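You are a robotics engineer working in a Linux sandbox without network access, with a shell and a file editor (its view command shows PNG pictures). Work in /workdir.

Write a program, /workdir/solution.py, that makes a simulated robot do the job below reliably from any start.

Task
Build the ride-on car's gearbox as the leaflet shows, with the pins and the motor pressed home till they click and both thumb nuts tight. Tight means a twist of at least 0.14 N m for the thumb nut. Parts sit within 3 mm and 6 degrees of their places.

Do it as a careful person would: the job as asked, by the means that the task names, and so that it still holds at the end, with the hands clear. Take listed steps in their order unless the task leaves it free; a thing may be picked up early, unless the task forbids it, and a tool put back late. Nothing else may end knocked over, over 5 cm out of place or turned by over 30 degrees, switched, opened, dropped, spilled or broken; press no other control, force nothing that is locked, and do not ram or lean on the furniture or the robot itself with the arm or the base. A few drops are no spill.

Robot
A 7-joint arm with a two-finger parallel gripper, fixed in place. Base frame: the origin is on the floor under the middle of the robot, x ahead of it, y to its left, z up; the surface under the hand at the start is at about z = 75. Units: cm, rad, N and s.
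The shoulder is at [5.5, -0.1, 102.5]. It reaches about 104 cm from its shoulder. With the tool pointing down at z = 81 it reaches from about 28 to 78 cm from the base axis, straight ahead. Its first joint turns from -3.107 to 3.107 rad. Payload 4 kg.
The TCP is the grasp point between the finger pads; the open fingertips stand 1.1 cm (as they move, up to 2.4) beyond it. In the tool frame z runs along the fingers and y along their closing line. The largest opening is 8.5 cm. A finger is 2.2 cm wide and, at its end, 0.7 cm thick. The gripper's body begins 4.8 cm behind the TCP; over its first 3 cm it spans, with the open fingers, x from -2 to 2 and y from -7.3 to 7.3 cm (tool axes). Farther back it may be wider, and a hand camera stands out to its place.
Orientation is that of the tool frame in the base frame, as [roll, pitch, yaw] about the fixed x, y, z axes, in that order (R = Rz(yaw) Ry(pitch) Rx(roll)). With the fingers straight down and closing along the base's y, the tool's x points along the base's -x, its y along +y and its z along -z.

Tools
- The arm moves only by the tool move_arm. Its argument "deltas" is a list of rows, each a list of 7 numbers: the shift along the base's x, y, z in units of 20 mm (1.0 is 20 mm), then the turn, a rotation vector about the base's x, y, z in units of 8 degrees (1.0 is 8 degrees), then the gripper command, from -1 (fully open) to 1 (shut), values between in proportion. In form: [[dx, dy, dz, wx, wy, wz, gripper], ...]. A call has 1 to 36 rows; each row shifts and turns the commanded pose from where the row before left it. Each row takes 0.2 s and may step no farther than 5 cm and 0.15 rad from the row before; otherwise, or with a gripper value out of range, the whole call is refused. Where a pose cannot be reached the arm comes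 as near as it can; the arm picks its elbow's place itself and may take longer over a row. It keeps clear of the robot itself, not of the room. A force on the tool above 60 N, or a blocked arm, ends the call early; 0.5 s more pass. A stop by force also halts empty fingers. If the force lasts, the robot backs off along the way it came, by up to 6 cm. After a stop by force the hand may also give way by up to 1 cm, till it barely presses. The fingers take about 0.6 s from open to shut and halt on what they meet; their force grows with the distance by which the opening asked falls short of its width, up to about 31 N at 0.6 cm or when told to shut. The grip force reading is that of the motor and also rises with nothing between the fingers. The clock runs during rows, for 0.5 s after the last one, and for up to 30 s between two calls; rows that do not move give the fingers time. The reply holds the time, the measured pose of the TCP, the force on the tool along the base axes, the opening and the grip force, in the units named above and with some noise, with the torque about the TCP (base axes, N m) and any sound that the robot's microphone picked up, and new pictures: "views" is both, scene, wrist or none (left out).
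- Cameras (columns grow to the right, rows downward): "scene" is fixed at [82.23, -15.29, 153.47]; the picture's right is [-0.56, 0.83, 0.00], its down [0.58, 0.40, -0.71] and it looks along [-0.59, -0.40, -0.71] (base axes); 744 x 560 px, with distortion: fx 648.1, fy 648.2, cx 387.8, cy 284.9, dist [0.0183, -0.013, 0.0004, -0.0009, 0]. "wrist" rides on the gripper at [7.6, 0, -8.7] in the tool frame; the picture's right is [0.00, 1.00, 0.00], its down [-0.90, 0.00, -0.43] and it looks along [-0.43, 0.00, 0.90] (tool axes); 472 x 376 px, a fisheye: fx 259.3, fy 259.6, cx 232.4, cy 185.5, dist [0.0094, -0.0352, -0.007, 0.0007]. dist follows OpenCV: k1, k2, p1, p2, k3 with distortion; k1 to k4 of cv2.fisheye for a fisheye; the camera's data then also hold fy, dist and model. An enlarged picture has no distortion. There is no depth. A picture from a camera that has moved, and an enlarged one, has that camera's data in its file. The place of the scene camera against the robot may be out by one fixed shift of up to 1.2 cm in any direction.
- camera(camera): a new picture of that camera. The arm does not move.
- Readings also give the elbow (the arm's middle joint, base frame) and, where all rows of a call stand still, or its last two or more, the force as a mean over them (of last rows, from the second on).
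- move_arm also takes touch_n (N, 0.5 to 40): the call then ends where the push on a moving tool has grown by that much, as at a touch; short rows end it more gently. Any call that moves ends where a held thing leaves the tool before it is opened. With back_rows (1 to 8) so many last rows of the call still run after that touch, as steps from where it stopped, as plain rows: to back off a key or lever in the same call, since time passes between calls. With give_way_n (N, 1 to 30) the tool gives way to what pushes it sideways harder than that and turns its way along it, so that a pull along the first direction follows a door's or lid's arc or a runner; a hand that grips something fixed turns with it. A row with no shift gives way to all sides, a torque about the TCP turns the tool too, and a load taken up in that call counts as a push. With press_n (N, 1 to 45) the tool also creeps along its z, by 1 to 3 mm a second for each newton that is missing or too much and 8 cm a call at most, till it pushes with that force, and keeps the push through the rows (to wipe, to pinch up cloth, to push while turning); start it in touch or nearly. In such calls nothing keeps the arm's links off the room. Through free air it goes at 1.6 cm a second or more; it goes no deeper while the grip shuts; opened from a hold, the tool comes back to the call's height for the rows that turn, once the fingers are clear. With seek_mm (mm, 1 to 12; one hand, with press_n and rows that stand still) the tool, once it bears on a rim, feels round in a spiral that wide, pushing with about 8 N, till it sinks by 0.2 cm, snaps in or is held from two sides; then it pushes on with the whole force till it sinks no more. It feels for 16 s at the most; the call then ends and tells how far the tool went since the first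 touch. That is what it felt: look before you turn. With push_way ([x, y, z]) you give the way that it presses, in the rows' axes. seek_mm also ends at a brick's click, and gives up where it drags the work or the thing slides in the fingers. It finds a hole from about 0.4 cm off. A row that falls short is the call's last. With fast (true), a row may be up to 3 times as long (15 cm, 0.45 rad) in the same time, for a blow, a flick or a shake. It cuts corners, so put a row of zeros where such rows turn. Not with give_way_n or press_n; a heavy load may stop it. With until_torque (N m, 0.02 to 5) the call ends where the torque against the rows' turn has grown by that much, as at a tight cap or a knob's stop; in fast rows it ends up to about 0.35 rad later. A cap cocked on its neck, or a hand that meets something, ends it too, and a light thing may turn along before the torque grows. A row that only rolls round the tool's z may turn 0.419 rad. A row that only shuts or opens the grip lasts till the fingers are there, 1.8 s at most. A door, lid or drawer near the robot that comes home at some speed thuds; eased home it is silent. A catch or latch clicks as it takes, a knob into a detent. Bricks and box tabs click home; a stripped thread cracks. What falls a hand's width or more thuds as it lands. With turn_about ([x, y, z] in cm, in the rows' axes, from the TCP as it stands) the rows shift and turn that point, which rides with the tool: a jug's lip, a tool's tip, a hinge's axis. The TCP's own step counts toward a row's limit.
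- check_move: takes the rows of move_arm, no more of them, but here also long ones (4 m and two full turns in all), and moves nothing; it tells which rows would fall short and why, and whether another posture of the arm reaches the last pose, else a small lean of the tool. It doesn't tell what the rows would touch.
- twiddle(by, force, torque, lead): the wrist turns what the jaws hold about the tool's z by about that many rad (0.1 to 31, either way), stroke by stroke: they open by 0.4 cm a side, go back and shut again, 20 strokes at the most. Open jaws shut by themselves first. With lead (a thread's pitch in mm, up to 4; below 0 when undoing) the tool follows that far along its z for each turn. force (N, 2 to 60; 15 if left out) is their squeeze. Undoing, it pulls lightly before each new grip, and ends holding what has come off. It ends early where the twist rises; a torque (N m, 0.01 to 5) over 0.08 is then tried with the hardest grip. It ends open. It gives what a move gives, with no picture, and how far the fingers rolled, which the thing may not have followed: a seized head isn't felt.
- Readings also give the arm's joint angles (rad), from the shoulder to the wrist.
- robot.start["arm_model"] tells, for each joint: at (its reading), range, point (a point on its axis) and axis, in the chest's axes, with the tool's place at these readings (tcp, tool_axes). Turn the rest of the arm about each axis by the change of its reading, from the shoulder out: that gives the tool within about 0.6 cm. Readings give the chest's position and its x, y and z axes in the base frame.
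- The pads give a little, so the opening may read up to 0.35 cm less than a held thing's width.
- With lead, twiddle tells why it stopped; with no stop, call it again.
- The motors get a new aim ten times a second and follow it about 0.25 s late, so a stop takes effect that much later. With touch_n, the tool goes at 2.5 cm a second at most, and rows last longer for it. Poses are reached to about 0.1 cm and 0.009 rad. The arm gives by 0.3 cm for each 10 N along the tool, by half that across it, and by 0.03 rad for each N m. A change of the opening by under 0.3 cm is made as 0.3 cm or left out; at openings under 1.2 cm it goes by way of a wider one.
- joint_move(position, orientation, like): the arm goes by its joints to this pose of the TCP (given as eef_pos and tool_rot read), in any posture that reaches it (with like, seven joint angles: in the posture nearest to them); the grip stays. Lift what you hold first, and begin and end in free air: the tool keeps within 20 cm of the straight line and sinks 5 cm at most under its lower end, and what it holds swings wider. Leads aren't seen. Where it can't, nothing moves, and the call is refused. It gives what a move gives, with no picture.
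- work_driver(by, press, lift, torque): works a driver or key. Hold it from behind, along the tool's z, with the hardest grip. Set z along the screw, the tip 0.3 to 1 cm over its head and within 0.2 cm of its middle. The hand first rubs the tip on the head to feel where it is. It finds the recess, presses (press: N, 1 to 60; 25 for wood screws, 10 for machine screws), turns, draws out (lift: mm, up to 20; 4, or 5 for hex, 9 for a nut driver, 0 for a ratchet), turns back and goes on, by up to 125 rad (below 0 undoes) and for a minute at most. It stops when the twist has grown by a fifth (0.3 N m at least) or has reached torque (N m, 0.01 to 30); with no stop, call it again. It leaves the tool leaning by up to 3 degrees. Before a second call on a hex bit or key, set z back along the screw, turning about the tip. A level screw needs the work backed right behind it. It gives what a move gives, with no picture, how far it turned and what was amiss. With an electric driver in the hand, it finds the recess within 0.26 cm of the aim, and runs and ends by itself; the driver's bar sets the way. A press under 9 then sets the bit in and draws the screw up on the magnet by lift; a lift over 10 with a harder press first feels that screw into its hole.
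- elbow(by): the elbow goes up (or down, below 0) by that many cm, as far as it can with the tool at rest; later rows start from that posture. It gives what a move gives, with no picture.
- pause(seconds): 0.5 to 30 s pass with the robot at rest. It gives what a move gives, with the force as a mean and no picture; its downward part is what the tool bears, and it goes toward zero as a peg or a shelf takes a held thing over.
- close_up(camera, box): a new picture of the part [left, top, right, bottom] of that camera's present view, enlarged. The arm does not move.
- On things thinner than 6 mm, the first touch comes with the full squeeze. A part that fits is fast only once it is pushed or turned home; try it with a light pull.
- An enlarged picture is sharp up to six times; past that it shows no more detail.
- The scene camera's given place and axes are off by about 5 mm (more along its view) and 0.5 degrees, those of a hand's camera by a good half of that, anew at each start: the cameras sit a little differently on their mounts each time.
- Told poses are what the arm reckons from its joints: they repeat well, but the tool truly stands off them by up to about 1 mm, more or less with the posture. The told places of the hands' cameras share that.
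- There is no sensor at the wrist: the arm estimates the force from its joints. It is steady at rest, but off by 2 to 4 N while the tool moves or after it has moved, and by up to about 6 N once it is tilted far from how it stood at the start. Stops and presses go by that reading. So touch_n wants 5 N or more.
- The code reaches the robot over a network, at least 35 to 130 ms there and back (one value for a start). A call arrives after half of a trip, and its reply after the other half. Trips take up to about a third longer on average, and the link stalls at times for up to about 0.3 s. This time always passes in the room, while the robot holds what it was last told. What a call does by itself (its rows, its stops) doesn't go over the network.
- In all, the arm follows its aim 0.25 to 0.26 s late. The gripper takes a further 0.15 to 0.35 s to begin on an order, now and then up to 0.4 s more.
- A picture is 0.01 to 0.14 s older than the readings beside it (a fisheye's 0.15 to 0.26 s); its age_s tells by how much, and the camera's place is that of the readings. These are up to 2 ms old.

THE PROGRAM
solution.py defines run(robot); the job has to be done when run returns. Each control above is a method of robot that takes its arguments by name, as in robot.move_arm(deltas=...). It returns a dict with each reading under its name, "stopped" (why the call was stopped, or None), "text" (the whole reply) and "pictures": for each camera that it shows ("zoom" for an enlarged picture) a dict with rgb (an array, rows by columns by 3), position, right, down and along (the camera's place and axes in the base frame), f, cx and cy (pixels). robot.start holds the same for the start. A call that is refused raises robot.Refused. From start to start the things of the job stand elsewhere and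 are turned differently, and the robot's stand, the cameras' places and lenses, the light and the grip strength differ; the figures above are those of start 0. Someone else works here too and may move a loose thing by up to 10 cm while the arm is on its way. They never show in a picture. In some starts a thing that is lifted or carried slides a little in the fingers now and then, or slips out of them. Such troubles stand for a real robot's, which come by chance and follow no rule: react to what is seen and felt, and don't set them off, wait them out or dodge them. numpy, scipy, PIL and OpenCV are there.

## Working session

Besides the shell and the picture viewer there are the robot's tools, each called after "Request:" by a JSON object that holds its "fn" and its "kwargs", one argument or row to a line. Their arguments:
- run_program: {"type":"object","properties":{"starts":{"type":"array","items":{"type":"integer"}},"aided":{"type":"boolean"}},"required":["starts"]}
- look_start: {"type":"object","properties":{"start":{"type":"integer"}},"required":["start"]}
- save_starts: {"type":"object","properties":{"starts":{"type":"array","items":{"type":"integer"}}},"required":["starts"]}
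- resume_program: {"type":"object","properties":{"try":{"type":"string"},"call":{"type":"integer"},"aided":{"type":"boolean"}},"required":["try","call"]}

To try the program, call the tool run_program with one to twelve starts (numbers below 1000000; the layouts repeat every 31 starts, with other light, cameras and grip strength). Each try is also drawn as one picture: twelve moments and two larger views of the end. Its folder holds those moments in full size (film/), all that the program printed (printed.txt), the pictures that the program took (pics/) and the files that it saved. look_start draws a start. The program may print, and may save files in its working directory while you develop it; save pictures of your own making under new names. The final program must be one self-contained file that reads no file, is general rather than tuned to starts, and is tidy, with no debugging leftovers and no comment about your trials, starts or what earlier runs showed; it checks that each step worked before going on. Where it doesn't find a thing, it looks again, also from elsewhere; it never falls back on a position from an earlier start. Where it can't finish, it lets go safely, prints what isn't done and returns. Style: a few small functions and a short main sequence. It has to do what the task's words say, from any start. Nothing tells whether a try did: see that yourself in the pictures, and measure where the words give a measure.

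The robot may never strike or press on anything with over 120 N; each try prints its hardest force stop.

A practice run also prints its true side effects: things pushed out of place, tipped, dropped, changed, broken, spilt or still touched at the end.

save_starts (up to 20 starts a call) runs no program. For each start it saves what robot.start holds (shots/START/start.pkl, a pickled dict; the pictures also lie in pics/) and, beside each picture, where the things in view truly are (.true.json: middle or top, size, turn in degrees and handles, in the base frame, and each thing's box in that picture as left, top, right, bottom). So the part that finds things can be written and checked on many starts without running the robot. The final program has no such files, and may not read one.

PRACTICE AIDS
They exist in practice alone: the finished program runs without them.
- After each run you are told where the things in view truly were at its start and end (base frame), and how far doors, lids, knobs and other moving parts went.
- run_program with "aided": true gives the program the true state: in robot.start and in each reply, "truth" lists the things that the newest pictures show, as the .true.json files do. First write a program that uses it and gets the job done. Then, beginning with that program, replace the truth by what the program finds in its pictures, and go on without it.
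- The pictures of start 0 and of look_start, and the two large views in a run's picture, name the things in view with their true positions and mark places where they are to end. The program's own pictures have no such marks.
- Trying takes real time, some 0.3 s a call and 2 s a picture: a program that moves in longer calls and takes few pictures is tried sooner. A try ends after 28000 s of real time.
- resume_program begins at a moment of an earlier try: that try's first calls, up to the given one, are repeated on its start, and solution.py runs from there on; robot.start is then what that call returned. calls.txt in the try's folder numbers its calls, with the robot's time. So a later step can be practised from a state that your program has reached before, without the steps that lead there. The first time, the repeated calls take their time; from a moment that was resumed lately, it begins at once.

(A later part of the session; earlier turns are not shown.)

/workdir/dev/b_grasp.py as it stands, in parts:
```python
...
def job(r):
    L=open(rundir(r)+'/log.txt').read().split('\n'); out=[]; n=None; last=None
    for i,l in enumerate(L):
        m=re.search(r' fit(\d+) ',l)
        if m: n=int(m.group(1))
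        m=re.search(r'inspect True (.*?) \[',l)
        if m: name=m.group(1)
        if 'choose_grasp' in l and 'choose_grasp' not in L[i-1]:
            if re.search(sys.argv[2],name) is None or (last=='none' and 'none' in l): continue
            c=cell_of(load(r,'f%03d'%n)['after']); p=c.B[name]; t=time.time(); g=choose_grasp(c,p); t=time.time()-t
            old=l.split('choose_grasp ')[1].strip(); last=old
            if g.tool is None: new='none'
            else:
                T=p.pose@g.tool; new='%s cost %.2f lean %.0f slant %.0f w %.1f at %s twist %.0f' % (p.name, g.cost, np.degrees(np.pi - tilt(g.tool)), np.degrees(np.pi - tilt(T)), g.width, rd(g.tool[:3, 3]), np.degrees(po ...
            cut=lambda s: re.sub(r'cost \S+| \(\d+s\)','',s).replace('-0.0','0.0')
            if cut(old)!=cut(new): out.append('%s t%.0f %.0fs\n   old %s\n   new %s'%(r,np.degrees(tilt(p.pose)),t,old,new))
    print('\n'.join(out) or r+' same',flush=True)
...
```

View /tmp/v.png

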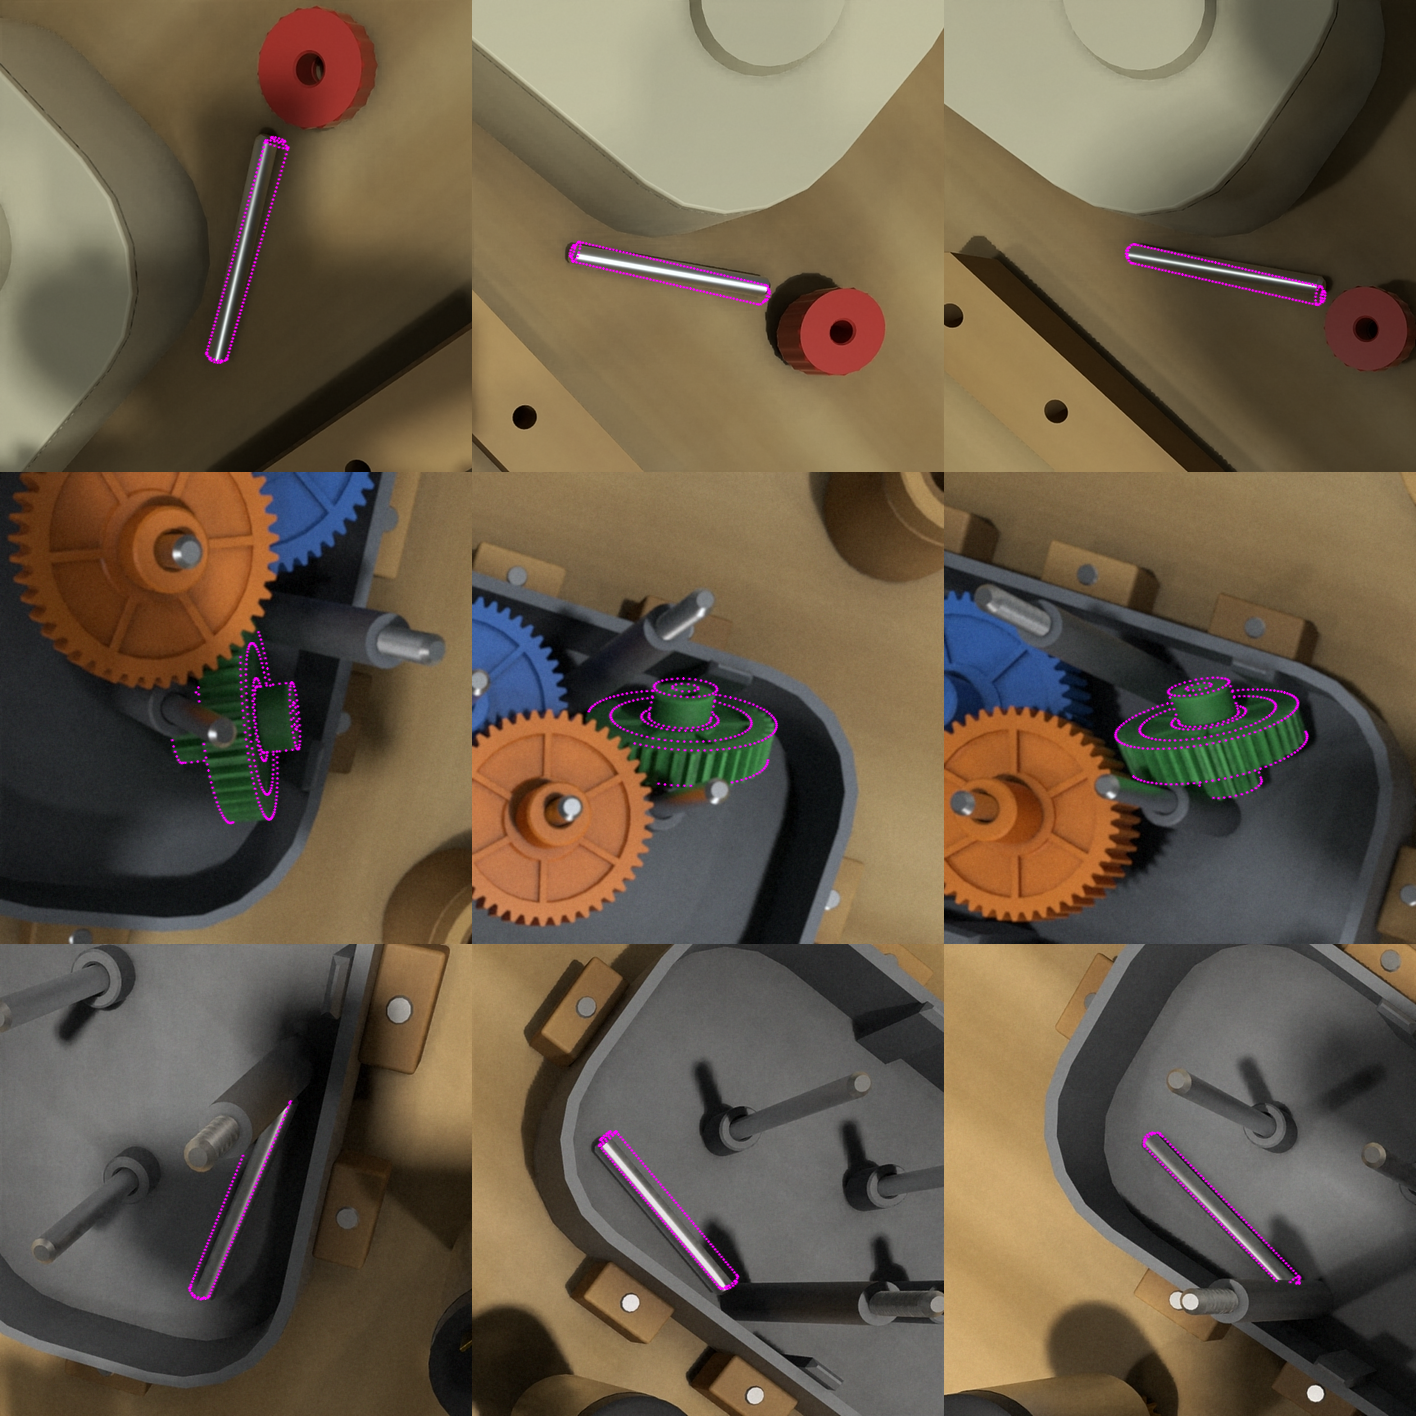

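```bash
cd /workdir/dev; cat hooks.py | head -150; cat b_grasp.py; cat build.py; for d in ../runs/0{1[6-9],2}*; do grep -H -B1 -E 'choose_grasp' $d/log.txt 2>/dev/null | grep -E 'inspect' | sed -E 's/ +/ /g; s/, /,/g; s#../runs/##; s#/log.txt##' | awk '{print}' | grep -E 'pin . .* t([1-9][0-9]|1[0-9][0-9])\.|gear.* t([4-9][0-9]|1[0-9][0-9])\.|\[-?[0-8]\.[0-9]+,-?[0-4]\.[0-9]+,' | cut -c1-110 | awk '{k=$6 $7; if(!(k in s)){s[k]=1;print}}'; done
```

```text
# ================= dev hooks =================
import re, os, sys, time, pickle, functools, traceback
DEV = dict(t0=time.time(), calls=0, n=0, cell=None, truth={}, depth=0)
def rd(x, k=2): return np.round(np.asarray(x, float), k).tolist()
def log(*a):
    c = DEV['cell']; print('%6.0f #%d' % (c.arm.reply['clock'] if c else 0, DEV['calls']), ' ' * DEV['depth'], *a, file=DEV['log'], flush=True)
class Rec:
    def __init__(s, r): s.r = r; s.start = r.start; s.Refused = r.Refused
    def __getattr__(s, n):
        def f(**k):
            DEV['calls'] += 1
            if DEV['cell'] and (DEV['cell'].arm.reply['clock'] > float(OPT.get('clock', 2800)) or time.time() - DEV['t0'] > float(OPT.get('real', 4800))): raise SystemError('dev cap')
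            fault = False; load = DEV['cell'] and DEV['cell'].arm.load
            if n == 'move_arm' and load and 'drop' in OPT and re.search(OPT['drop'], load.name) and len(k['deltas']) > 11 and 'touch_n' not in k and load.name not in DEV.setdefault('dropped', []):
                DEV['dropped'].append(load.name); rng = DEV.setdefault('rng', np.random.default_rng(int(s.start['pictures']['scene']['rgb'].sum()) if s.start['pictures'] else 1))
                if rng.random() < float(OPT.get('p', 1)):
                    rows = k['deltas'] + [[0] * 6 + [1]] * 6; i = int(rng.integers(0, len(k['deltas']) - 1)); g = 1 - min(DEV['cell'].arm.width + 1.5, 8.5) / 4.25
                    k['deltas'] = (rows[:i] + [row[:6] + [g] for row in rows[i:i + 6]])[:36]; fault = True; log('PRACTICE DROP', load.name, i, 'of', len(rows) - 6)
            try: r = getattr(s.r, n)(**k)
            except s.Refused as e: log('REFUSED', n, e); raise
            if fault: r['stopped'] = 'the held thing left the tool'
            if 'truth' in r:
                for name in {t['name'] for t in r['truth']}: DEV['truth'][name] = (DEV['calls'], [t for t in r['truth'] if t['name'] == name])
                print(DEV['calls'], [(t['name'], t.get('centre'), t.get('tilt'), t.get('yaw')) for t in r['truth']], file=DEV['tf'], flush=True)
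            if n != 'close_up':
                ex = [l for l in r['text'].split('\n') if l and not l.startswith(("joints allow", 'clock', 'eef_pos', 'tool_rot', 'force:', 'wrist_torque', 'grip_width', 'grasp_force', 'joint ang', 'elbow', 'chest', 'mean force'))]
                print('%6.0f #%d' % (r['clock'], DEV['calls']), n, len(k.get('deltas', [])), r['eef_pos'], 'F', r['force'], 'w', r['grip_width'], 'q', rd(r['joint angles'], 1), ex, file=DEV['raw'], flush=True)
                for l in ex:
                    if 'as much as was ask' not in l and 'strokes' not in l: log('!', l[:230])
            return r
        return f
def state(cell):
    return dict(bodies={b.name: (None if b.pose is None else b.pose.copy(), b.held) for b in [cell.board, cell.fittings, cell.case, cell.leaflet] + cell.parts},
                cams={n: (c.pose.copy(), c.wood.copy()) for n, c in cell.arm.cameras.items()}, first=[v.id for v in cell.first_views], todo=[p.name for p in cell.to_do], aim=cell.arm.aim, opening=cell.arm.opening, lenses={n: {**l, 'rgb': np.zeros(l['rgb'].shape[:2] + (0,))} for n, l in cell.arm.lenses.items()}, reply={k: v for k, v in cell.arm.reply.items() if k != 'pictures'})
def restore(cell, st):
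    B = {b.name: b for b in [cell.board, cell.fittings, cell.case, cell.leaflet] + cell.parts}
    for n, (p, h) in st['bodies'].items():
        B[n].pose, B[n].held = p, h
        if h: cell.arm.load = B[n]
    for n, (p, w) in st['cams'].items(): cell.arm.cameras[n].pose, cell.arm.cameras[n].wood = p, w
    cell.to_do = [B[n] for n in st['todo']]; cell.arm.aim = st['aim']; cell.arm.opening = st['opening']; cell.arm.lenses = st['lenses']
    return B
def save(name, obj):
    pickle.dump(obj, open(name + '.pkl', 'wb'))
_zoom = Arm.zoom
def zoom(self, name, target, half):
    vs = _zoom(self, name, target, half)
    for v in vs:
        v.id = DEV['calls']; p = dict(v.picture); p['rgb'] = cv2.imencode('.png', p['rgb'])[1]
        save('v%04d' % v.id, dict(picture=p, name=name, tool=self.tool, width=self.width))
    return vs
Arm.zoom = zoom
_follow = Arm.follow
def follow(self, path, hold=1, **k):
    r = _follow(self, path, hold, **k); print('       dev', rd(difference(self.aim, self.tool)[:3]), rd(np.degrees(difference(self.aim, self.tool)[3:]), 1), file=DEV['raw'], flush=True); return r
Arm.follow = follow
def local(b):
    c = DEV['cell']
    if b.pose is None: return 'None'
    if b.held: return 'hand %s ax %s' % (rd(b.pose[:3, 3]), rd(b.pose[:3, 2], 3))
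    T = b.pose if b is c.case or c.case.pose is None else inv(c.case.pose) @ b.pose
    return '%s t%.1f y%.1f' % (rd(T[:3, 3]), np.degrees(tilt(T)), np.degrees(heading_of(T[:, 0] if not b.shape.symmetric or b.seat is None else T[:, 2])))
def truth(b):
    c = DEV['cell']; key = ''.join(x for x in b.name if not x.isdigit()).strip(); T = [(n, t) for k, (n, ts) in DEV['truth'].items() if k.endswith(key) for t in ts if 'centre' in t]
    if not T or b.pose is None: return ''
    W = b.where(c.arm.tool); m = point(W, b.shape.centre); n, t = min(T, key=lambda x: norm(x[1]['centre'] - m))
    return 'ERR@%d %s tilt %.0f/%s' % (n, rd(m - t['centre'], 1), np.degrees(tilt(W)), t.get('tilt'))
_fit = fit
def fit(views, spreads, world, **k):
    c = DEV['cell']
    if DEV.get('insearch') or c is None: return _fit(views, spreads, world, **k)
    before = state(c); old = {t: t.pose for t in spreads}; _fit(views, spreads, world, **k); DEV['n'] += 1
    nm = lambda t: t.name if isinstance(t, Body) else [n for n, x in c.arm.cameras.items() if x is t][0]
    save('f%03d' % DEV['n'], dict(kind='fit', views=[v.id for v in views], spreads={nm(t): s for t, s in spreads.items()}, k=k, before=before, after=state(c)))
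    log('fit%d' % DEV['n'], [v.id for v in views], ' | '.join('%s d%s r%.1f' % (nm(t), rd(difference(old[t], t.pose)[:3]), np.degrees(norm(difference(old[t], t.pose)[3:]))) + (' a%s' % rd([agreement([v], t, world) for v in views]) if isinstance(t, Body) and t.shape is not BOARD else '') for t in spreads))
_search = search
def search(views, body, world, guesses, reach, rise=0, spread=LOOSE, doubt=lambda: 0):
    c = DEV['cell']; before = state(c); DEV['insearch'] = 1; t = time.time()
    try: s = _search(views, body, world, guesses, reach, rise, spread, doubt)
    finally: DEV['insearch'] = 0
    DEV['n'] += 1
    save('f%03d' % DEV['n'], dict(kind='search', views=[v.id for v in views], body=body.name, guesses=guesses, reach=reach, rise=rise, k={}, change=isinstance(views[0], Change), before=before, after=state(c), score=s))
    log('search%d' % DEV['n'], body.name, [v.id for v in views], 'score %.2f' % s, local(body), '%.1fs' % (time.time() - t))
    return s
def traced(name, show=None):
    f = globals()[name]
    def g(*a, **k):
        t = time.time()
        try: r = f(*a, **k)
        except Setback as e: log(name, 'SETBACK', e); raise
        if show: log(name, show(r, *a), '(%.0fs)' % (time.time() - t) if time.time() - t > 3 and name in ('choose_grasp', 'survey') else '')
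        return r
    globals()[name] = g
def gtxt(r, cell, part):
    if r.tool is None: return 'none'
    T = part.pose @ r.tool
    return '%s cost %.2f lean %.0f slant %.0f w %.1f at %s twist %.0f' % (part.name, r.cost, np.degrees(np.pi - tilt(r.tool)), np.degrees(np.pi - tilt(T)), r.width, rd(r.tool[:3, 3]), np.degrees(posture(T)[6]))
traced('choose_grasp', gtxt)
traced('lower', lambda r, arm, part, d, f: '%.2f of %.2f off %s lag %.2f F %s%s' % (r, d, rd((part.where(arm.tool)[:3, 3] - mouth_of(part))[:2]), arm.lag, arm.reply['force'], ' CLICK' * arm.clicked))
traced('dragging', lambda r, c, p: r)
traced('measure_gap', lambda r, c, p, v: local(p) + ' ' + truth(p))
traced('inspect', lambda r, c, p, *a: '%s %s %s %s' % (r, p.name, local(p), truth(p)))
traced('check', lambda r, c, p: '%s left %.2f off %s' % (local(p), p.seat.travel - depth_of(p, None), rd((p.pose[:3, 3] - mouth_of(p))[:2])) + ' ' + truth(p))
traced('pick', lambda r, c, p: 'w %.2f %s' % (c.arm.width, local(p)))
traced('leads', lambda r, c, v, p: p.name + ' ' + str([(round(float(s), 2), rd(point(inv(c.case.pose), x)[:2], 0)) for s, x in r]))
traced('set_down', lambda r, c, p: local(p))
traced('measure_case', lambda r, c: '%s %s he %s' % (r, local(c.case), rd(difference(np.eye(4), c.arm.cameras['wrist'].pose), 3)))
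traced('survey', lambda r, c, v, p: p.name + ' ' + str([None if x is None else rd(point(inv(c.case.pose), x[:3, 3]), 0) for x in r[:4]]))
traced('attempt', lambda r, c, p: '%s %s' % (p.name, 'HOME' if r else 'not home'))
_install = install
def install(cell, part):
    save('s_%s' % part.name.replace(' ', ''), state(cell)); log('=====', part.name)
    if part.name == OPT.get('stop'): raise Setback('dev stop')
    _install(cell, part)
_Cell = Cell
def Cell(robot):
    if OPT.get('resume'): robot.start = {**robot.start, 'pictures': {}}
    DEV['cell'] = _Cell(robot); return DEV['cell']
_prepare = prepare
def prepare(cell):
    if OPT.get('resume'):
        st = pickle.load(open(OPT['resume'], 'rb')); restore(cell, st)
        for i in st.get('first', []):
            d = pickle.load(open(os.path.dirname(OPT['resume']) + '/v%04d.pkl' % i, 'rb')); d['picture']['rgb'] = cv2.imdecode(d['picture']['rgb'], 1)
            cell.first_views.append(View(d['picture'], cell.arm.cameras['wrist'], d['tool'], d['width'])); cell.first_views[-1].id = i
    else: _prepare(cell)
_run = run
def run(robot):
    DEV['log'] = open('log.txt', 'w'); DEV['raw'] = open('raw.txt', 'w'); DEV['tf'] = open('truth.txt', 'w'); t = time.time()
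    try: _run(Rec(robot))
    except Exception: log(traceback.format_exc()); raise
    finally: log('end, real %.0f s' % (time.time() - t), 'TODO', [p.name for p in DEV['cell'].to_do]); save('s_end', state(DEV['cell']))
from off import *
import re
from multiprocessing import Pool
def job(r):
    L=open(rundir(r)+'/log.txt').read().split('\n'); out=[]; n=None; last=None
    for i,l in enumerate(L):
        m=re.search(r' fit(\d+) ',l)
        if m: n=int(m.group(1))
        m=re.search(r'inspect True (.*?) \[',l)
        if m: name=m.group(1)
        if 'choose_grasp' in l and 'choose_grasp' not in L[i-1]:
            if re.search(sys.argv[2],name) is None or (last=='none' and 'none' in l): continue
            c=cell_of(load(r,'f%03d'%n)['after']); p=c.B[name]; t=time.time(); g=choose_grasp(c,p); t=time.time()-t
            old=l.split('choose_grasp ')[1].strip(); last=old
            if g.tool is None: new='none'
            else:
                T=p.pose@g.tool; new='%s cost %.2f lean %.0f slant %.0f w %.1f at %s twist %.0f' % (p.name, g.cost, np.degrees(np.pi - tilt(g.tool)), np.degrees(np.pi - tilt(T)), g.width, rd(g.tool[:3, 3]), np.degrees(posture(T)[6]))
            cut=lambda s: re.sub(r'cost \S+| \(\d+s\)','',s).replace('-0.0','0.0')
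            if cut(old)!=cut(new): out.append('%s t%.0f %.0fs\n   old %s\n   new %s'%(r,np.degrees(tilt(p.pose)),t,old,new))
    print('\n'.join(out) or r+' same',flush=True)
if __name__=='__main__': Pool(2).map(job,[os.path.basename(d) for d in sorted(glob.glob('/workdir/runs/'+sys.argv[1]+'*'))],1)
import sys,glob
src=''.join(open(f).read() for f in sorted(glob.glob('/workdir/dev/src/*.py')))
open('/workdir/dev/clean.py','w').write(src)
opt=dict(a.split('=') for a in sys.argv[1:] if '=' in a)
if 'final' not in sys.argv: src+='\nOPT = %r\n'%opt+open('/workdir/dev/hooks.py').read()+(open('/workdir/dev/'+opt['extra']).read() if 'extra' in opt else '')
open('/workdir/solution.py','w').write(src); compile(src,'s','exec')
016_start14- 91 #25 inspect True pin 1 [-16.1,-6.23,5.17] t179.9 y-24.8 ERR@25 [-0.0,0.0,-0.0] tilt 180/0
016_start14- 252 #131 inspect True pin 2 [-19.55,-6.18,5.14] t179.8 y18.9 ERR@131 [-0.0,0.0,-0.0] tilt 180/0
016_start14- 339 #189 inspect True pin 3 [-22.9,-6.18,5.12] t179.8 y43.8 ERR@189 [-0.0,-0.0,-0.0] tilt 180/0
016_start14- 456 #265 inspect True pin 4 [-26.39,-6.14,5.07] t179.8 y-4.0 ERR@265 [0.0,0.0,-0.1] tilt 180/0
016_start14- 555 #336 inspect True output gear [27.9,12.12,-0.07] t0.1 y-75.0 ERR@336 [-0.0,0.0,-0.0] tilt 0/0
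016_start14- 628 #385 inspect True blue gear [-1.54,-10.63,-0.0] t0.1 y-87.4 ERR@385 [-0.0,0.0,0.1] tilt 0/0
016_start14- 717 #428 inspect True orange gear [32.13,-2.08,-0.08] t0.1 y-80.8 ERR@428 [-0.0,0.0,-0.0] tilt 0/
016_start14- 810 #476 inspect True green gear [14.81,11.32,-0.12] t14.7 y85.2 ERR@476 [0.0,0.2,-0.1] tilt 15/0
017_start14- 810 #5 inspect True green gear [14.85,11.85,-0.03] t0.1 y-66.9 ERR@5 [-0.0,0.0,0.0] tilt 0/0 
017_start14- 868 #42 inspect True cover [-15.31,13.81,-0.03] t0.1 y171.2 ERR@42 [-0.0,0.0,0.0] tilt 0/0 
017_start14- 938 #83 inspect True thumb nut 1 [-32.0,-2.13,-0.09] t0.1 y-51.6 ERR@83 [-0.0,-0.0,-0.0] tilt 0/0
017_start14- 1460 #196 inspect True motor [20.41,-7.7,-0.18] t0.1 y-56.3 ERR@196 [-0.0,-0.0,-0.0] tilt 0/0 
019_start0- 109 #33 inspect True pin 1 [-16.13,-6.15,-0.05] t0.0 y54.0 ERR@33 [-0.0,-0.0,-0.0] tilt 0/0 
019_start0- 187 #84 inspect True pin 2 [-19.55,-6.29,-0.05] t0.0 y153.4 ERR@84 [-0.0,-0.0,-0.0] tilt 0/0 
019_start0- 247 #117 inspect True pin 3 [-22.97,-6.21,-0.01] t0.0 y-36.2 ERR@117 [-0.0,0.0,0.0] tilt 0/0 
019_start11- 120 #33 inspect True pin 1 [-16.1,-6.15,-0.03] t0.0 y133.8 ERR@33 [-0.0,0.0,-0.0] tilt 0/0 
019_start11- 212 #83 inspect True pin 2 [-19.6,-6.14,-0.05] t0.0 y144.2 ERR@83 [-0.0,0.0,-0.0] tilt 0/0 
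019_start13- 123 #36 inspect True pin 1 [-16.13,-6.21,0.07] t0.0 y-110.4 ERR@36 [0.1,0.1,0.1] tilt 0/0 
019_start13- 186 #76 inspect True pin 2 [-19.47,-6.2,-0.03] t0.1 y-178.0 ERR@76 [0.0,0.1,0.1] tilt 0/0 
019_start13- 238 #110 inspect True pin 3 [-22.9,-6.2,-0.08] t0.1 y148.0 ERR@110 [0.0,0.1,0.0] tilt 0/0 
019_start13- 310 #155 inspect True pin 4 [-26.27,-6.18,-0.07] t0.0 y-163.9 ERR@155 [0.0,0.1,0.1] tilt 0/0 
019_start13- 370 #189 inspect True output gear [31.52,9.41,-0.15] t0.1 y26.8 ERR@189 [0.0,0.0,0.1] tilt 0/0 
019_start13- 429 #222 inspect True blue gear [-5.92,10.5,-0.04] t0.1 y40.8 ERR@222 [0.1,0.0,0.1] tilt 0/0 
019_start13- 493 #259 inspect True orange gear [13.35,0.67,-0.02] t0.0 y160.4 ERR@259 [0.1,0.0,0.1] tilt 0/0 
019_start13- 551 #293 inspect True green gear [31.48,-3.11,-0.09] t0.0 y13.3 ERR@293 [0.1,-0.0,0.1] tilt 0/0 
019_start13- 611 #330 inspect True cover [-30.99,5.34,-0.02] t0.1 y87.5 ERR@330 [0.0,0.1,0.1] tilt 0/0 
019_start13- 675 #356 inspect True cover [-22.95,4.46,-0.03] t0.1 y91.6 ERR@356 [0.0,0.1,0.1] tilt 0/0 
019_start13- 744 #396 inspect True thumb nut 1 [9.39,-14.81,-0.45] t89.9 y-93.2 ERR@396 [0.1,0.1,-0.0] tilt 90
019_start13- 1406 #555 inspect True motor [0.64,-9.55,-0.06] t0.1 y-29.7 ERR@555 [0.0,0.0,0.1] tilt 0/0 
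019_start13- 1502 #618 inspect True motor [6.2,0.91,5.37] t12.9 y-47.7 ERR@618 [0.3,-0.2,0.7] tilt 13/5 
019_start13- 1745 #757 inspect True motor [6.84,0.31,5.0] t0.1 y-40.1 ERR@757 [0.1,-0.1,0.4] tilt 0/5 
019_start13- 1846 #815 inspect True motor [7.16,-0.05,4.59] t0.1 y-32.4 ERR@815 [-0.2,-0.1,-0.0] tilt 0/7 
< truncated lines 194-454 >
..._start48- 495 #252 inspect True orange gear [2.38,8.82,-0.03] t0.1 y-121.9 ERR@252 [0.0,-0.0,-0.0] tilt 0/0
024_start48- 564 #290 inspect True green gear [27.33,10.3,0.03] t0.1 y-96.2 ERR@290 [0.0,-0.0,0.0] tilt 0/0 
024_start48- 636 #326 inspect True cover [-21.53,4.23,0.0] t0.1 y-22.8 ERR@326 [0.0,-0.0,0.0] tilt 0/0 
024_start48- 706 #365 inspect True thumb nut 1 [-21.77,14.47,-0.84] t43.1 y89.2 ERR@365 [0.0,0.0,-0.0] tilt 43
024_start48- 1242 #487 inspect True motor [19.67,13.18,-0.05] t0.1 y46.7 ERR@487 [-0.0,-0.0,-0.0] tilt 0/0 
024_start50- 121 #34 inspect True pin 1 [-16.07,-6.21,-0.04] t0.0 y-171.9 ERR@34 [-0.0,-0.1,-0.0] tilt 0/0 
024_start50- 175 #69 inspect True pin 2 [-19.53,-6.14,-0.08] t0.1 y-135.1 ERR@69 [0.0,-0.1,-0.0] tilt 0/0 
024_start50- 227 #98 inspect True pin 3 [-22.89,-6.22,-0.1] t0.0 y-158.3 ERR@98 [-0.0,-0.1,-0.0] tilt 0/0 
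024_start50- 283 #135 inspect True pin 4 [-26.32,-6.18,-0.07] t0.0 y75.3 ERR@135 [0.0,-0.1,-0.0] tilt 0/0 
024_start50- 353 #179 inspect True output gear [16.5,2.01,-0.11] t0.0 y40.8 ERR@179 [0.1,-0.0,-0.1] tilt 0/0 
024_start50- 420 #215 inspect True blue gear [32.39,-3.5,-0.02] t0.0 y68.6 ERR@215 [0.0,0.0,0.0] tilt 0/0 
024_start50- 489 #253 inspect True orange gear [32.33,-10.73,-0.01] t0.1 y94.2 ERR@253 [-0.0,-0.0,0.0] tilt 0/
024_start50- 552 #291 inspect True green gear [29.73,4.99,-0.08] t0.1 y42.2 ERR@291 [0.0,0.0,0.0] tilt 0/0 
024_start50- 618 #329 inspect True cover [-27.28,4.15,-0.04] t0.1 y172.2 ERR@329 [0.0,-0.0,-0.0] tilt 0/0 
024_start50- 687 #368 inspect True thumb nut 1 [-14.25,-0.73,-0.05] t0.1 y42.5 ERR@368 [0.0,-0.0,0.0] tilt 0/0
024_start50- 1229 #483 inspect True motor [7.78,15.36,-1.22] t37.4 y91.5 ERR@483 [0.1,-0.1,-0.0] tilt 38/38 
024_start50- 1256 #493 inspect True motor [7.79,15.34,-1.19] t37.4 y91.5 ERR@493 [0.1,-0.0,0.0] tilt 37/38 
024_start62- 113 #33 inspect True pin 1 [-16.15,-6.15,-0.09] t0.0 y137.9 ERR@33 [-0.0,-0.0,-0.1] tilt 0/0 
024_start62- 194 #89 inspect True pin 2 [-19.57,-6.19,-0.1] t0.1 y-96.4 ERR@89 [-0.0,0.0,-0.0] tilt 0/0 
024_start62- 248 #119 inspect True pin 3 [-22.98,-6.12,-0.08] t0.2 y-74.8 ERR@119 [-0.0,-0.0,-0.0] tilt 0/0 
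024_start62- 307 #154 inspect True pin 4 [-26.34,-6.21,0.05] t0.2 y-60.9 ERR@154 [-0.0,0.0,0.1] tilt 0/0 
024_start62- 381 #205 inspect True output gear [28.13,12.04,-0.09] t0.2 y-59.9 ERR@205 [-0.0,0.0,-0.1] tilt 0/
024_start62- 447 #241 inspect True blue gear [34.09,-11.36,-1.22] t27.8 y-15.6 ERR@241 [-0.0,0.0,-0.1] tilt 28
024_start62- 517 #279 inspect True orange gear [18.16,-10.38,-0.05] t0.2 y-75.8 ERR@279 [-0.0,0.0,0.0] tilt 0/
024_start62- 583 #316 inspect True green gear [17.93,0.12,-0.04] t0.2 y-59.8 ERR@316 [-0.1,0.0,-0.0] tilt 0/0 
024_start62- 646 #351 inspect True cover [-28.87,6.03,0.01] t0.2 y-86.9 ERR@351 [-0.0,-0.0,-0.0] tilt 0/0 
024_start62- 721 #389 inspect True thumb nut 1 [1.22,-9.09,-0.07] t0.1 y-65.4 ERR@389 [-0.0,0.0,0.0] tilt 0/0 
024_start62- 1246 #505 inspect True motor [-19.05,11.55,0.05] t0.1 y-63.8 ERR@505 [-0.0,-0.0,0.0] tilt 0/0 
024_start64- 118 #36 inspect True pin 1 [-16.04,-6.26,0.01] t0.0 y140.3 ERR@36 [-0.0,-0.0,0.0] tilt 0/0 
024_start64- 177 #74 inspect True pin 2 [-19.52,-6.26,-0.07] t0.1 y-106.8 ERR@74 [-0.0,-0.0,-0.0] tilt 0/0 
024_start64- 234 #106 inspect True pin 3 [-22.87,-6.19,-0.2] t0.1 y-93.0 ERR@106 [-0.0,-0.1,-0.2] tilt 0/0 
024_start64- 448 #176 inspect True pin 4 [-26.3,-6.17,-0.07] t0.2 y-95.2 ERR@176 [0.0,-0.0,-0.0] tilt 0/0 
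024_start64- 504 #214 inspect True output gear [30.56,10.7,-0.01] t0.1 y-68.2 ERR@214 [0.0,0.0,0.0] tilt 0/0 
024_start64- 573 #255 inspect True blue gear [15.17,-15.16,-1.34] t13.1 y-86.6 ERR@255 [0.0,-0.1,-0.0] tilt 13
024_start64- 675 #304 inspect True orange gear [15.26,0.84,-0.02] t0.2 y-90.5 ERR@304 [-0.1,-0.1,-0.0] tilt 0/
024_start64- 735 #341 inspect True green gear [24.79,-14.81,-1.19] t34.6 y-107.6 ERR@341 [0.0,-0.0,-0.0] tilt 
024_start64- 798 #377 inspect True cover [-22.14,12.74,0.17] t0.2 y105.3 ERR@377 [-0.0,-0.0,-0.0] tilt 0/1 
024_start64- 869 #416 inspect True thumb nut 1 [4.9,-12.57,-0.15] t0.2 y-92.0 ERR@416 [0.0,-0.1,-0.0] tilt 0/0
024_start64- 1394 #539 inspect True motor [-9.14,12.75,0.02] t0.2 y-88.2 ERR@539 [-0.0,-0.0,0.0] tilt 0/0 
025_start67- 124 #35 inspect True pin 1 [-16.1,-6.23,-0.06] t0.0 y100.1 ERR@35 [0.0,0.1,-0.1] tilt 0/0 
025_start67- 183 #71 inspect True pin 2 [-19.54,-6.18,-0.07] t0.0 y55.4 ERR@71 [0.0,0.1,-0.1] tilt 0/0 
025_start67- 242 #104 inspect True pin 3 [-22.93,-6.1,-0.15] t0.1 y-111.4 ERR@104 [0.0,0.1,-0.1] tilt 0/0 
025_start67- 304 #140 inspect True pin 4 [-26.37,-6.08,-0.16] t0.2 y-67.9 ERR@140 [0.0,0.1,-0.1] tilt 0/0 
025_start67- 364 #177 inspect True output gear [31.68,-6.77,-0.17] t0.1 y-59.2 ERR@177 [-0.0,0.1,-0.1] tilt 0/
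025_start67- 433 #217 inspect True blue gear [13.82,-14.91,-1.29] t14.9 y-87.2 ERR@217 [0.0,0.0,0.0] tilt 15/1
025_start67- 498 #252 inspect True orange gear [34.16,3.42,-1.2] t30.4 y-10.8 ERR@252 [0.0,0.0,-0.1] tilt 30/3
025_start67- 566 #290 inspect True green gear [17.34,0.68,-0.1] t0.2 y-82.8 ERR@290 [0.0,0.0,-0.1] tilt 0/0 
025_start67- 672 #342 inspect True cover [-27.11,10.35,0.13] t0.1 y-98.9 ERR@342 [0.0,0.1,-0.1] tilt 0/1 
025_start67- 760 #382 inspect True thumb nut 1 [-6.63,12.48,-0.09] t0.2 y-103.8 ERR@382 [0.0,0.0,-0.0] tilt 0/
025_start67- 1307 #512 inspect True motor [5.66,14.31,-1.06] t49.4 y94.8 ERR@512 [0.1,0.1,-0.0] tilt 50/49 
025_start68- 120 #34 inspect True pin 1 [-16.08,-6.17,-0.01] t0.0 y169.4 ERR@34 [0.2,-0.1,0.0] tilt 0/0 
025_start68- 184 #75 inspect True pin 2 [-19.54,-6.08,-0.1] t0.1 y172.5 ERR@75 [0.2,-0.0,-0.0] tilt 0/0 
025_start68- 242 #107 inspect True pin 3 [-22.97,-6.21,-0.11] t0.1 y-161.2 ERR@107 [0.2,-0.0,-0.1] tilt 0/0 
025_start70- 118 #34 inspect True pin 1 [-16.09,-6.23,-0.05] t0.0 y118.5 ERR@34 [-0.0,0.0,-0.0] tilt 0/0 
025_start70- 184 #75 inspect True pin 2 [-19.53,-6.17,-0.11] t0.1 y175.9 ERR@75 [-0.0,0.0,-0.1] tilt 0/0 
025_start70- 245 #107 inspect True pin 3 [-22.9,-6.19,-0.16] t0.2 y173.2 ERR@107 [0.0,0.0,-0.0] tilt 0/0 
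025_start70- 307 #141 inspect True pin 4 [-26.27,-6.21,-0.21] t0.2 y-169.9 ERR@141 [-0.0,0.1,-0.0] tilt 0/0 
025_start70- 367 #178 inspect True output gear [33.14,4.32,-0.26] t18.7 y-2.4 ERR@178 [0.1,0.0,-0.2] tilt 19/2
025_start70- 434 #212 inspect True blue gear [-4.0,-15.27,-1.17] t28.2 y-69.7 ERR@212 [-0.0,0.1,-0.1] tilt 28/
025_start70- 509 #251 inspect True orange gear [6.28,-10.95,0.06] t0.2 y-177.1 ERR@251 [0.0,0.0,0.1] tilt 0/0 
025_start70- 616 #301 inspect True green gear [33.82,-12.47,-1.1] t33.7 y0.0 ERR@301 [0.0,0.0,-0.1] tilt 34/35
025_start70- 680 #334 inspect True cover [-30.13,5.46,-0.18] t0.2 y-108.3 ERR@334 [0.0,0.1,0.0] tilt 0/0 
025_start70- 763 #372 inspect True thumb nut 1 [-9.55,17.33,-0.23] t179.6 y-15.7 ERR@372 [0.1,0.0,0.0] tilt 18
025_start70- 1636 #595 inspect True motor [18.52,-11.62,0.06] t0.2 y-160.4 ERR@595 [0.0,0.1,0.1] tilt 0/0 
025_start71- 122 #36 inspect True pin 1 [-16.04,-6.26,-0.03] t0.0 y164.5 ERR@36 [0.0,0.0,-0.0] tilt 0/0 
025_start71- 198 #84 inspect True pin 2 [-19.41,-6.18,-0.05] t0.1 y131.0 ERR@84 [0.0,0.0,-0.0] tilt 0/0 
025_start71- 257 #116 inspect True pin 3 [-22.9,-6.23,-0.16] t0.1 y123.0 ERR@116 [0.1,0.0,-0.1] tilt 0/0 
025_start71- 318 #152 inspect True pin 4 [-26.29,-6.25,-0.09] t0.1 y131.2 ERR@152 [0.0,0.0,-0.1] tilt 0/0 
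025_start71- 379 #191 inspect True output gear [30.21,7.78,-0.14] t0.1 y84.3 ERR@191 [0.1,0.0,-0.1] tilt 0/0 
025_start71- 543 #303 inspect True blue gear [19.09,-12.86,0.03] t0.1 y131.5 ERR@303 [-0.0,0.0,-0.0] tilt 0/0 
025_start71- 1016 #438 inspect True orange gear [0.78,9.6,-0.03] t0.1 y162.5 ERR@438 [0.1,-0.0,-0.0] tilt 0/0 
025_start71- 1080 #473 inspect True green gear [-0.39,-12.11,-0.06] t0.0 y-159.4 ERR@473 [0.1,-0.0,-0.0] tilt 
025_start73- 122 #33 inspect True pin 1 [-16.08,-6.25,-0.07] t0.0 y-47.4 ERR@33 [-0.1,-0.1,-0.1] tilt 0/0 
025_start73- 206 #69 inspect True pin 2 [-19.49,-6.2,-0.1] t0.1 y-116.9 ERR@69 [-0.1,-0.1,-0.1] tilt 0/0 
025_start73- 286 #104 inspect True pin 3 [-22.8,-6.33,-0.1] t0.1 y-133.9 ERR@104 [-0.1,-0.0,-0.0] tilt 0/0 
025_start73- 368 #139 inspect True pin 4 [-26.32,-6.22,-0.15] t0.1 y-92.4 ERR@139 [-0.0,-0.1,-0.1] tilt 0/0 
025_start73- 446 #172 inspect True output gear [31.27,11.74,-0.08] t0.0 y172.0 ERR@172 [-0.1,-0.0,-0.1] tilt 0
025_start77- 118 #34 inspect True pin 1 [-16.13,-6.22,-0.07] t0.0 y101.6 ERR@34 [0.0,0.0,-0.1] tilt 0/0 
025_start77- 182 #74 inspect True pin 2 [-19.54,-6.21,-0.06] t0.1 y-38.6 ERR@74 [0.0,-0.0,-0.1] tilt 0/0 
025_start77- 245 #106 inspect True pin 3 [-22.99,-6.18,-0.11] t0.1 y-86.8 ERR@106 [0.0,-0.0,-0.1] tilt 0/0 
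025_start77- 308 #142 inspect True pin 4 [-26.39,-6.21,-0.08] t0.1 y-74.5 ERR@142 [0.0,-0.0,-0.1] tilt 0/0 
025_start77- 401 #190 inspect True output gear [30.51,-12.55,-0.07] t0.1 y-57.8 ERR@190 [-0.0,-0.0,-0.0] tilt 
025_start77- 469 #226 inspect True blue gear [34.5,6.93,-1.27] t10.8 y-2.6 ERR@226 [0.0,-0.0,0.0] tilt 11/11 
025_start77- 532 #261 inspect True orange gear [13.73,-9.39,-0.05] t0.1 y-91.2 ERR@261 [-0.0,-0.0,-0.0] tilt 0
025_start77- 606 #298 inspect True green gear [18.16,13.16,-0.01] t0.2 y-88.1 ERR@298 [-0.0,-0.0,-0.0] tilt 0/
025_start77- 728 #351 inspect True cover [-23.15,14.75,0.09] t0.1 y-15.7 ERR@351 [0.1,0.1,-0.1] tilt 0/2 
025_start77- 830 #382 inspect True cover [-22.35,12.27,0.11] t0.1 y-14.6 ERR@382 [0.1,0.1,-0.1] tilt 0/1 
025_start77- 898 #420 inspect True thumb nut 1 [-6.21,-8.78,-0.06] t0.1 y-81.7 ERR@420 [0.0,-0.0,-0.0] tilt 0/
025_start77- 1516 #564 inspect True motor [24.75,12.8,-0.03] t0.1 y-94.1 ERR@564 [0.0,-0.0,-0.0] tilt 0/0 
025_start78- 118 #34 inspect True pin 1 [-16.2,-6.1,-0.09] t0.0 y51.5 ERR@34 [0.1,0.1,-0.1] tilt 0/0 
025_start78- 178 #71 inspect True pin 2 [-19.64,-6.1,-0.09] t0.0 y-27.5 ERR@71 [0.0,0.1,-0.1] tilt 0/0 
025_start78- 236 #103 inspect True pin 3 [-23.05,-6.06,0.03] t0.1 y-45.4 ERR@103 [0.0,0.1,0.0] tilt 0/0 
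025_start78- 293 #135 inspect True pin 4 [-26.38,-6.02,-0.04] t0.1 y-60.8 ERR@135 [0.0,0.1,-0.0] tilt 0/0 
025_start78- 349 #169 inspect True output gear [-1.61,9.72,-0.11] t0.1 y-48.7 ERR@169 [0.1,-0.0,-0.1] tilt 0/0
025_start78- 414 #208 inspect True blue gear [13.0,11.82,-0.01] t0.1 y-62.6 ERR@208 [0.0,0.0,-0.0] tilt 0/0 
025_start78- 603 #276 inspect True orange gear [9.27,-10.48,-0.07] t0.1 y-65.7 ERR@276 [0.0,0.0,-0.0] tilt 0/0
025_start80- 116 #35 inspect True pin 1 [-16.15,-6.12,-0.07] t0.0 y139.7 ERR@35 [0.1,-0.0,-0.1] tilt 0/0 
025_start80- 200 #70 inspect True pin 2 [-19.64,-6.16,-0.15] t0.2 y113.6 ERR@70 [0.1,-0.0,-0.1] tilt 0/0 
025_start80- 256 #99 inspect True pin 3 [-22.93,-6.03,-0.09] t0.2 y92.9 ERR@99 [0.1,-0.0,-0.1] tilt 0/0 
025_start80- 318 #135 inspect True pin 4 [-26.48,-6.06,-0.07] t0.2 y74.8 ERR@135 [0.1,-0.0,-0.0] tilt 0/0 
025_start80- 370 #167 inspect True output gear [33.08,4.58,-0.25] t23.3 y-0.6 ERR@167 [-0.0,-0.1,-0.1] tilt 23
025_start80- 530 #230 inspect True blue gear [-5.98,-15.13,-1.16] t29.0 y-100.4 ERR@230 [0.1,0.0,-0.1] tilt 29
025_start80- 596 #268 inspect True orange gear [20.86,-3.84,-0.06] t0.2 y104.2 ERR@268 [0.0,-0.0,-0.0] tilt 0/
025_start80- 761 #337 inspect True green gear [27.58,-13.46,-0.09] t0.2 y104.7 ERR@337 [-0.0,-0.0,-0.1] tilt 0
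025_start80- 824 #375 inspect True cover [-25.46,9.29,-0.0] t0.2 y-85.8 ERR@375 [0.1,-0.0,-0.1] tilt 0/1 
025_start80- 892 #414 inspect True thumb nut 1 [-26.63,-15.43,-1.44] t0.2 y98.9 ERR@414 [0.1,-0.0,0.0] tilt 0/
025_start80- 1933 #691 inspect True motor [29.17,13.53,-0.06] t0.2 y-121.3 ERR@691 [0.0,-0.1,-0.0] tilt 0/0 
025_start81- 119 #33 inspect True pin 1 [-16.11,-6.17,-0.09] t0.0 y-142.3 ERR@33 [-0.0,-0.1,-0.1] tilt 0/0 
025_start81- 183 #70 inspect True pin 2 [-19.52,-6.12,-0.09] t0.0 y-27.2 ERR@70 [-0.0,-0.1,-0.1] tilt 0/0 
025_start81- 257 #102 inspect True pin 3 [-22.88,-6.1,-0.08] t0.0 y-126.4 ERR@102 [-0.1,-0.1,-0.1] tilt 0/0 
025_start81- 337 #136 inspect True pin 4 [-26.31,-6.16,-0.13] t0.1 y-167.5 ERR@136 [-0.0,-0.1,-0.1] tilt 0/0 
025_start81- 415 #172 inspect True output gear [16.54,2.05,-0.09] t0.1 y-153.6 ERR@172 [-0.0,-0.0,-0.1] tilt 0
025_start81- 643 #284 inspect True blue gear [32.45,-3.38,-0.04] t0.1 y-90.3 ERR@284 [-0.0,0.0,-0.0] tilt 0/0 
025_start81- 808 #353 inspect True orange gear [32.36,-10.68,-0.1] t0.1 y-132.9 ERR@353 [-0.1,-0.0,-0.1] tilt 
025_start81- 873 #390 inspect True green gear [29.76,5.0,-0.09] t0.1 y-120.9 ERR@390 [-0.0,-0.0,-0.1] tilt 0/0
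025_start93- 110 #34 inspect True pin 1 [-16.02,-6.28,-0.03] t0.0 y137.7 ERR@34 [-0.1,-0.0,-0.0] tilt 0/0 
025_start93- 196 #71 inspect True pin 2 [-19.53,-6.19,-0.1] t0.0 y143.6 ERR@71 [-0.0,-0.1,-0.1] tilt 0/0 
025_start93- 279 #105 inspect True pin 3 [-22.87,-6.24,-0.2] t0.1 y152.1 ERR@105 [-0.0,-0.1,-0.1] tilt 0/0 
025_start93- 355 #135 inspect True pin 4 [-26.3,-6.33,-0.13] t0.1 y161.5 ERR@135 [-0.0,-0.1,-0.0] tilt 0/0 
025_start93- 426 #168 inspect True output gear [28.08,12.26,-0.11] t0.1 y145.8 ERR@168 [-0.0,-0.0,-0.1] tilt 0
025_start93- 585 #234 inspect True blue gear [34.11,-11.08,-1.09] t27.9 y-14.2 ERR@234 [0.0,0.1,-0.1] tilt 28/
025_start93- 651 #272 inspect True orange gear [18.3,-10.3,-0.02] t0.1 y-149.6 ERR@272 [-0.0,-0.0,-0.0] tilt 0
025_start93- 719 #309 inspect True green gear [18.02,0.11,-0.06] t0.2 y-141.5 ERR@309 [-0.0,-0.0,-0.0] tilt 0/
025_start93- 869 #375 inspect True cover [-28.75,5.8,-0.1] t0.1 y-87.0 ERR@375 [-0.0,-0.0,-0.0] tilt 0/0 
025_start93- 912 #392 inspect True cover [-28.48,5.92,-0.08] t0.1 y-93.2 ERR@392 [-0.0,0.0,0.0] tilt 0/0 
025_start93- 999 #434 inspect True thumb nut 1 [-14.17,-13.78,-0.13] t0.2 y-169.3 ERR@434 [-0.0,-0.0,0.0] tilt
025_start95- 114 #35 inspect True pin 1 [-16.17,-6.2,-0.08] t0.0 y63.3 ERR@35 [0.0,0.1,-0.1] tilt 0/0 
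025_start95- 200 #95 inspect True pin 2 [-19.61,-6.23,-0.11] t0.0 y8.4 ERR@95 [0.0,0.1,-0.1] tilt 0/0 
025_start95- 262 #129 inspect True pin 3 [-22.98,-6.13,-0.11] t0.1 y-128.9 ERR@129 [0.0,0.1,-0.1] tilt 0/0 
025_start95- 338 #175 inspect True pin 4 [-26.28,-6.19,-0.08] t0.1 y-126.6 ERR@175 [0.0,0.1,-0.0] tilt 0/0 
025_start95- 393 #211 inspect True output gear [30.61,10.75,-0.08] t0.1 y-136.2 ERR@211 [0.1,0.1,-0.1] tilt 0/
025_start95- 457 #248 inspect True blue gear [15.23,-15.17,-1.24] t13.3 y-90.6 ERR@248 [0.0,-0.0,0.0] tilt 13/
026_start20- 235 #71 inspect True pin 1 [-12.85,-2.98,0.27] t90.2 y-175.8 
026_start21- 1021 #175 inspect True pin 1 [-8.06,3.38,1.67] t91.5 y-99.2 
026_start23- 498 #244 inspect True orange gear [36.05,6.84,1.05] t148.3 y-161.5 
027_start100- 694 #187 inspect True pin 4 [-2.11,-3.0,0.48] t89.3 y168.4 
027_start97- 220 #83 inspect True pin 2 [-12.21,-2.09,0.16] t89.7 y-150.5 
027_start97- 600 #197 inspect True pin 4 [-20.61,0.62,0.11] t90.4 y-144.4 
027_start98- 645 #300 inspect True green gear [4.26,1.03,4.96] t67.4 y146.1 
027_start99- 209 #70 inspect True pin 1 [-4.7,0.03,1.37] t0.0 y103.2 
027_start99- 612 #357 inspect True pin 2 [1.07,4.46,1.55] t89.7 y-97.1 
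```

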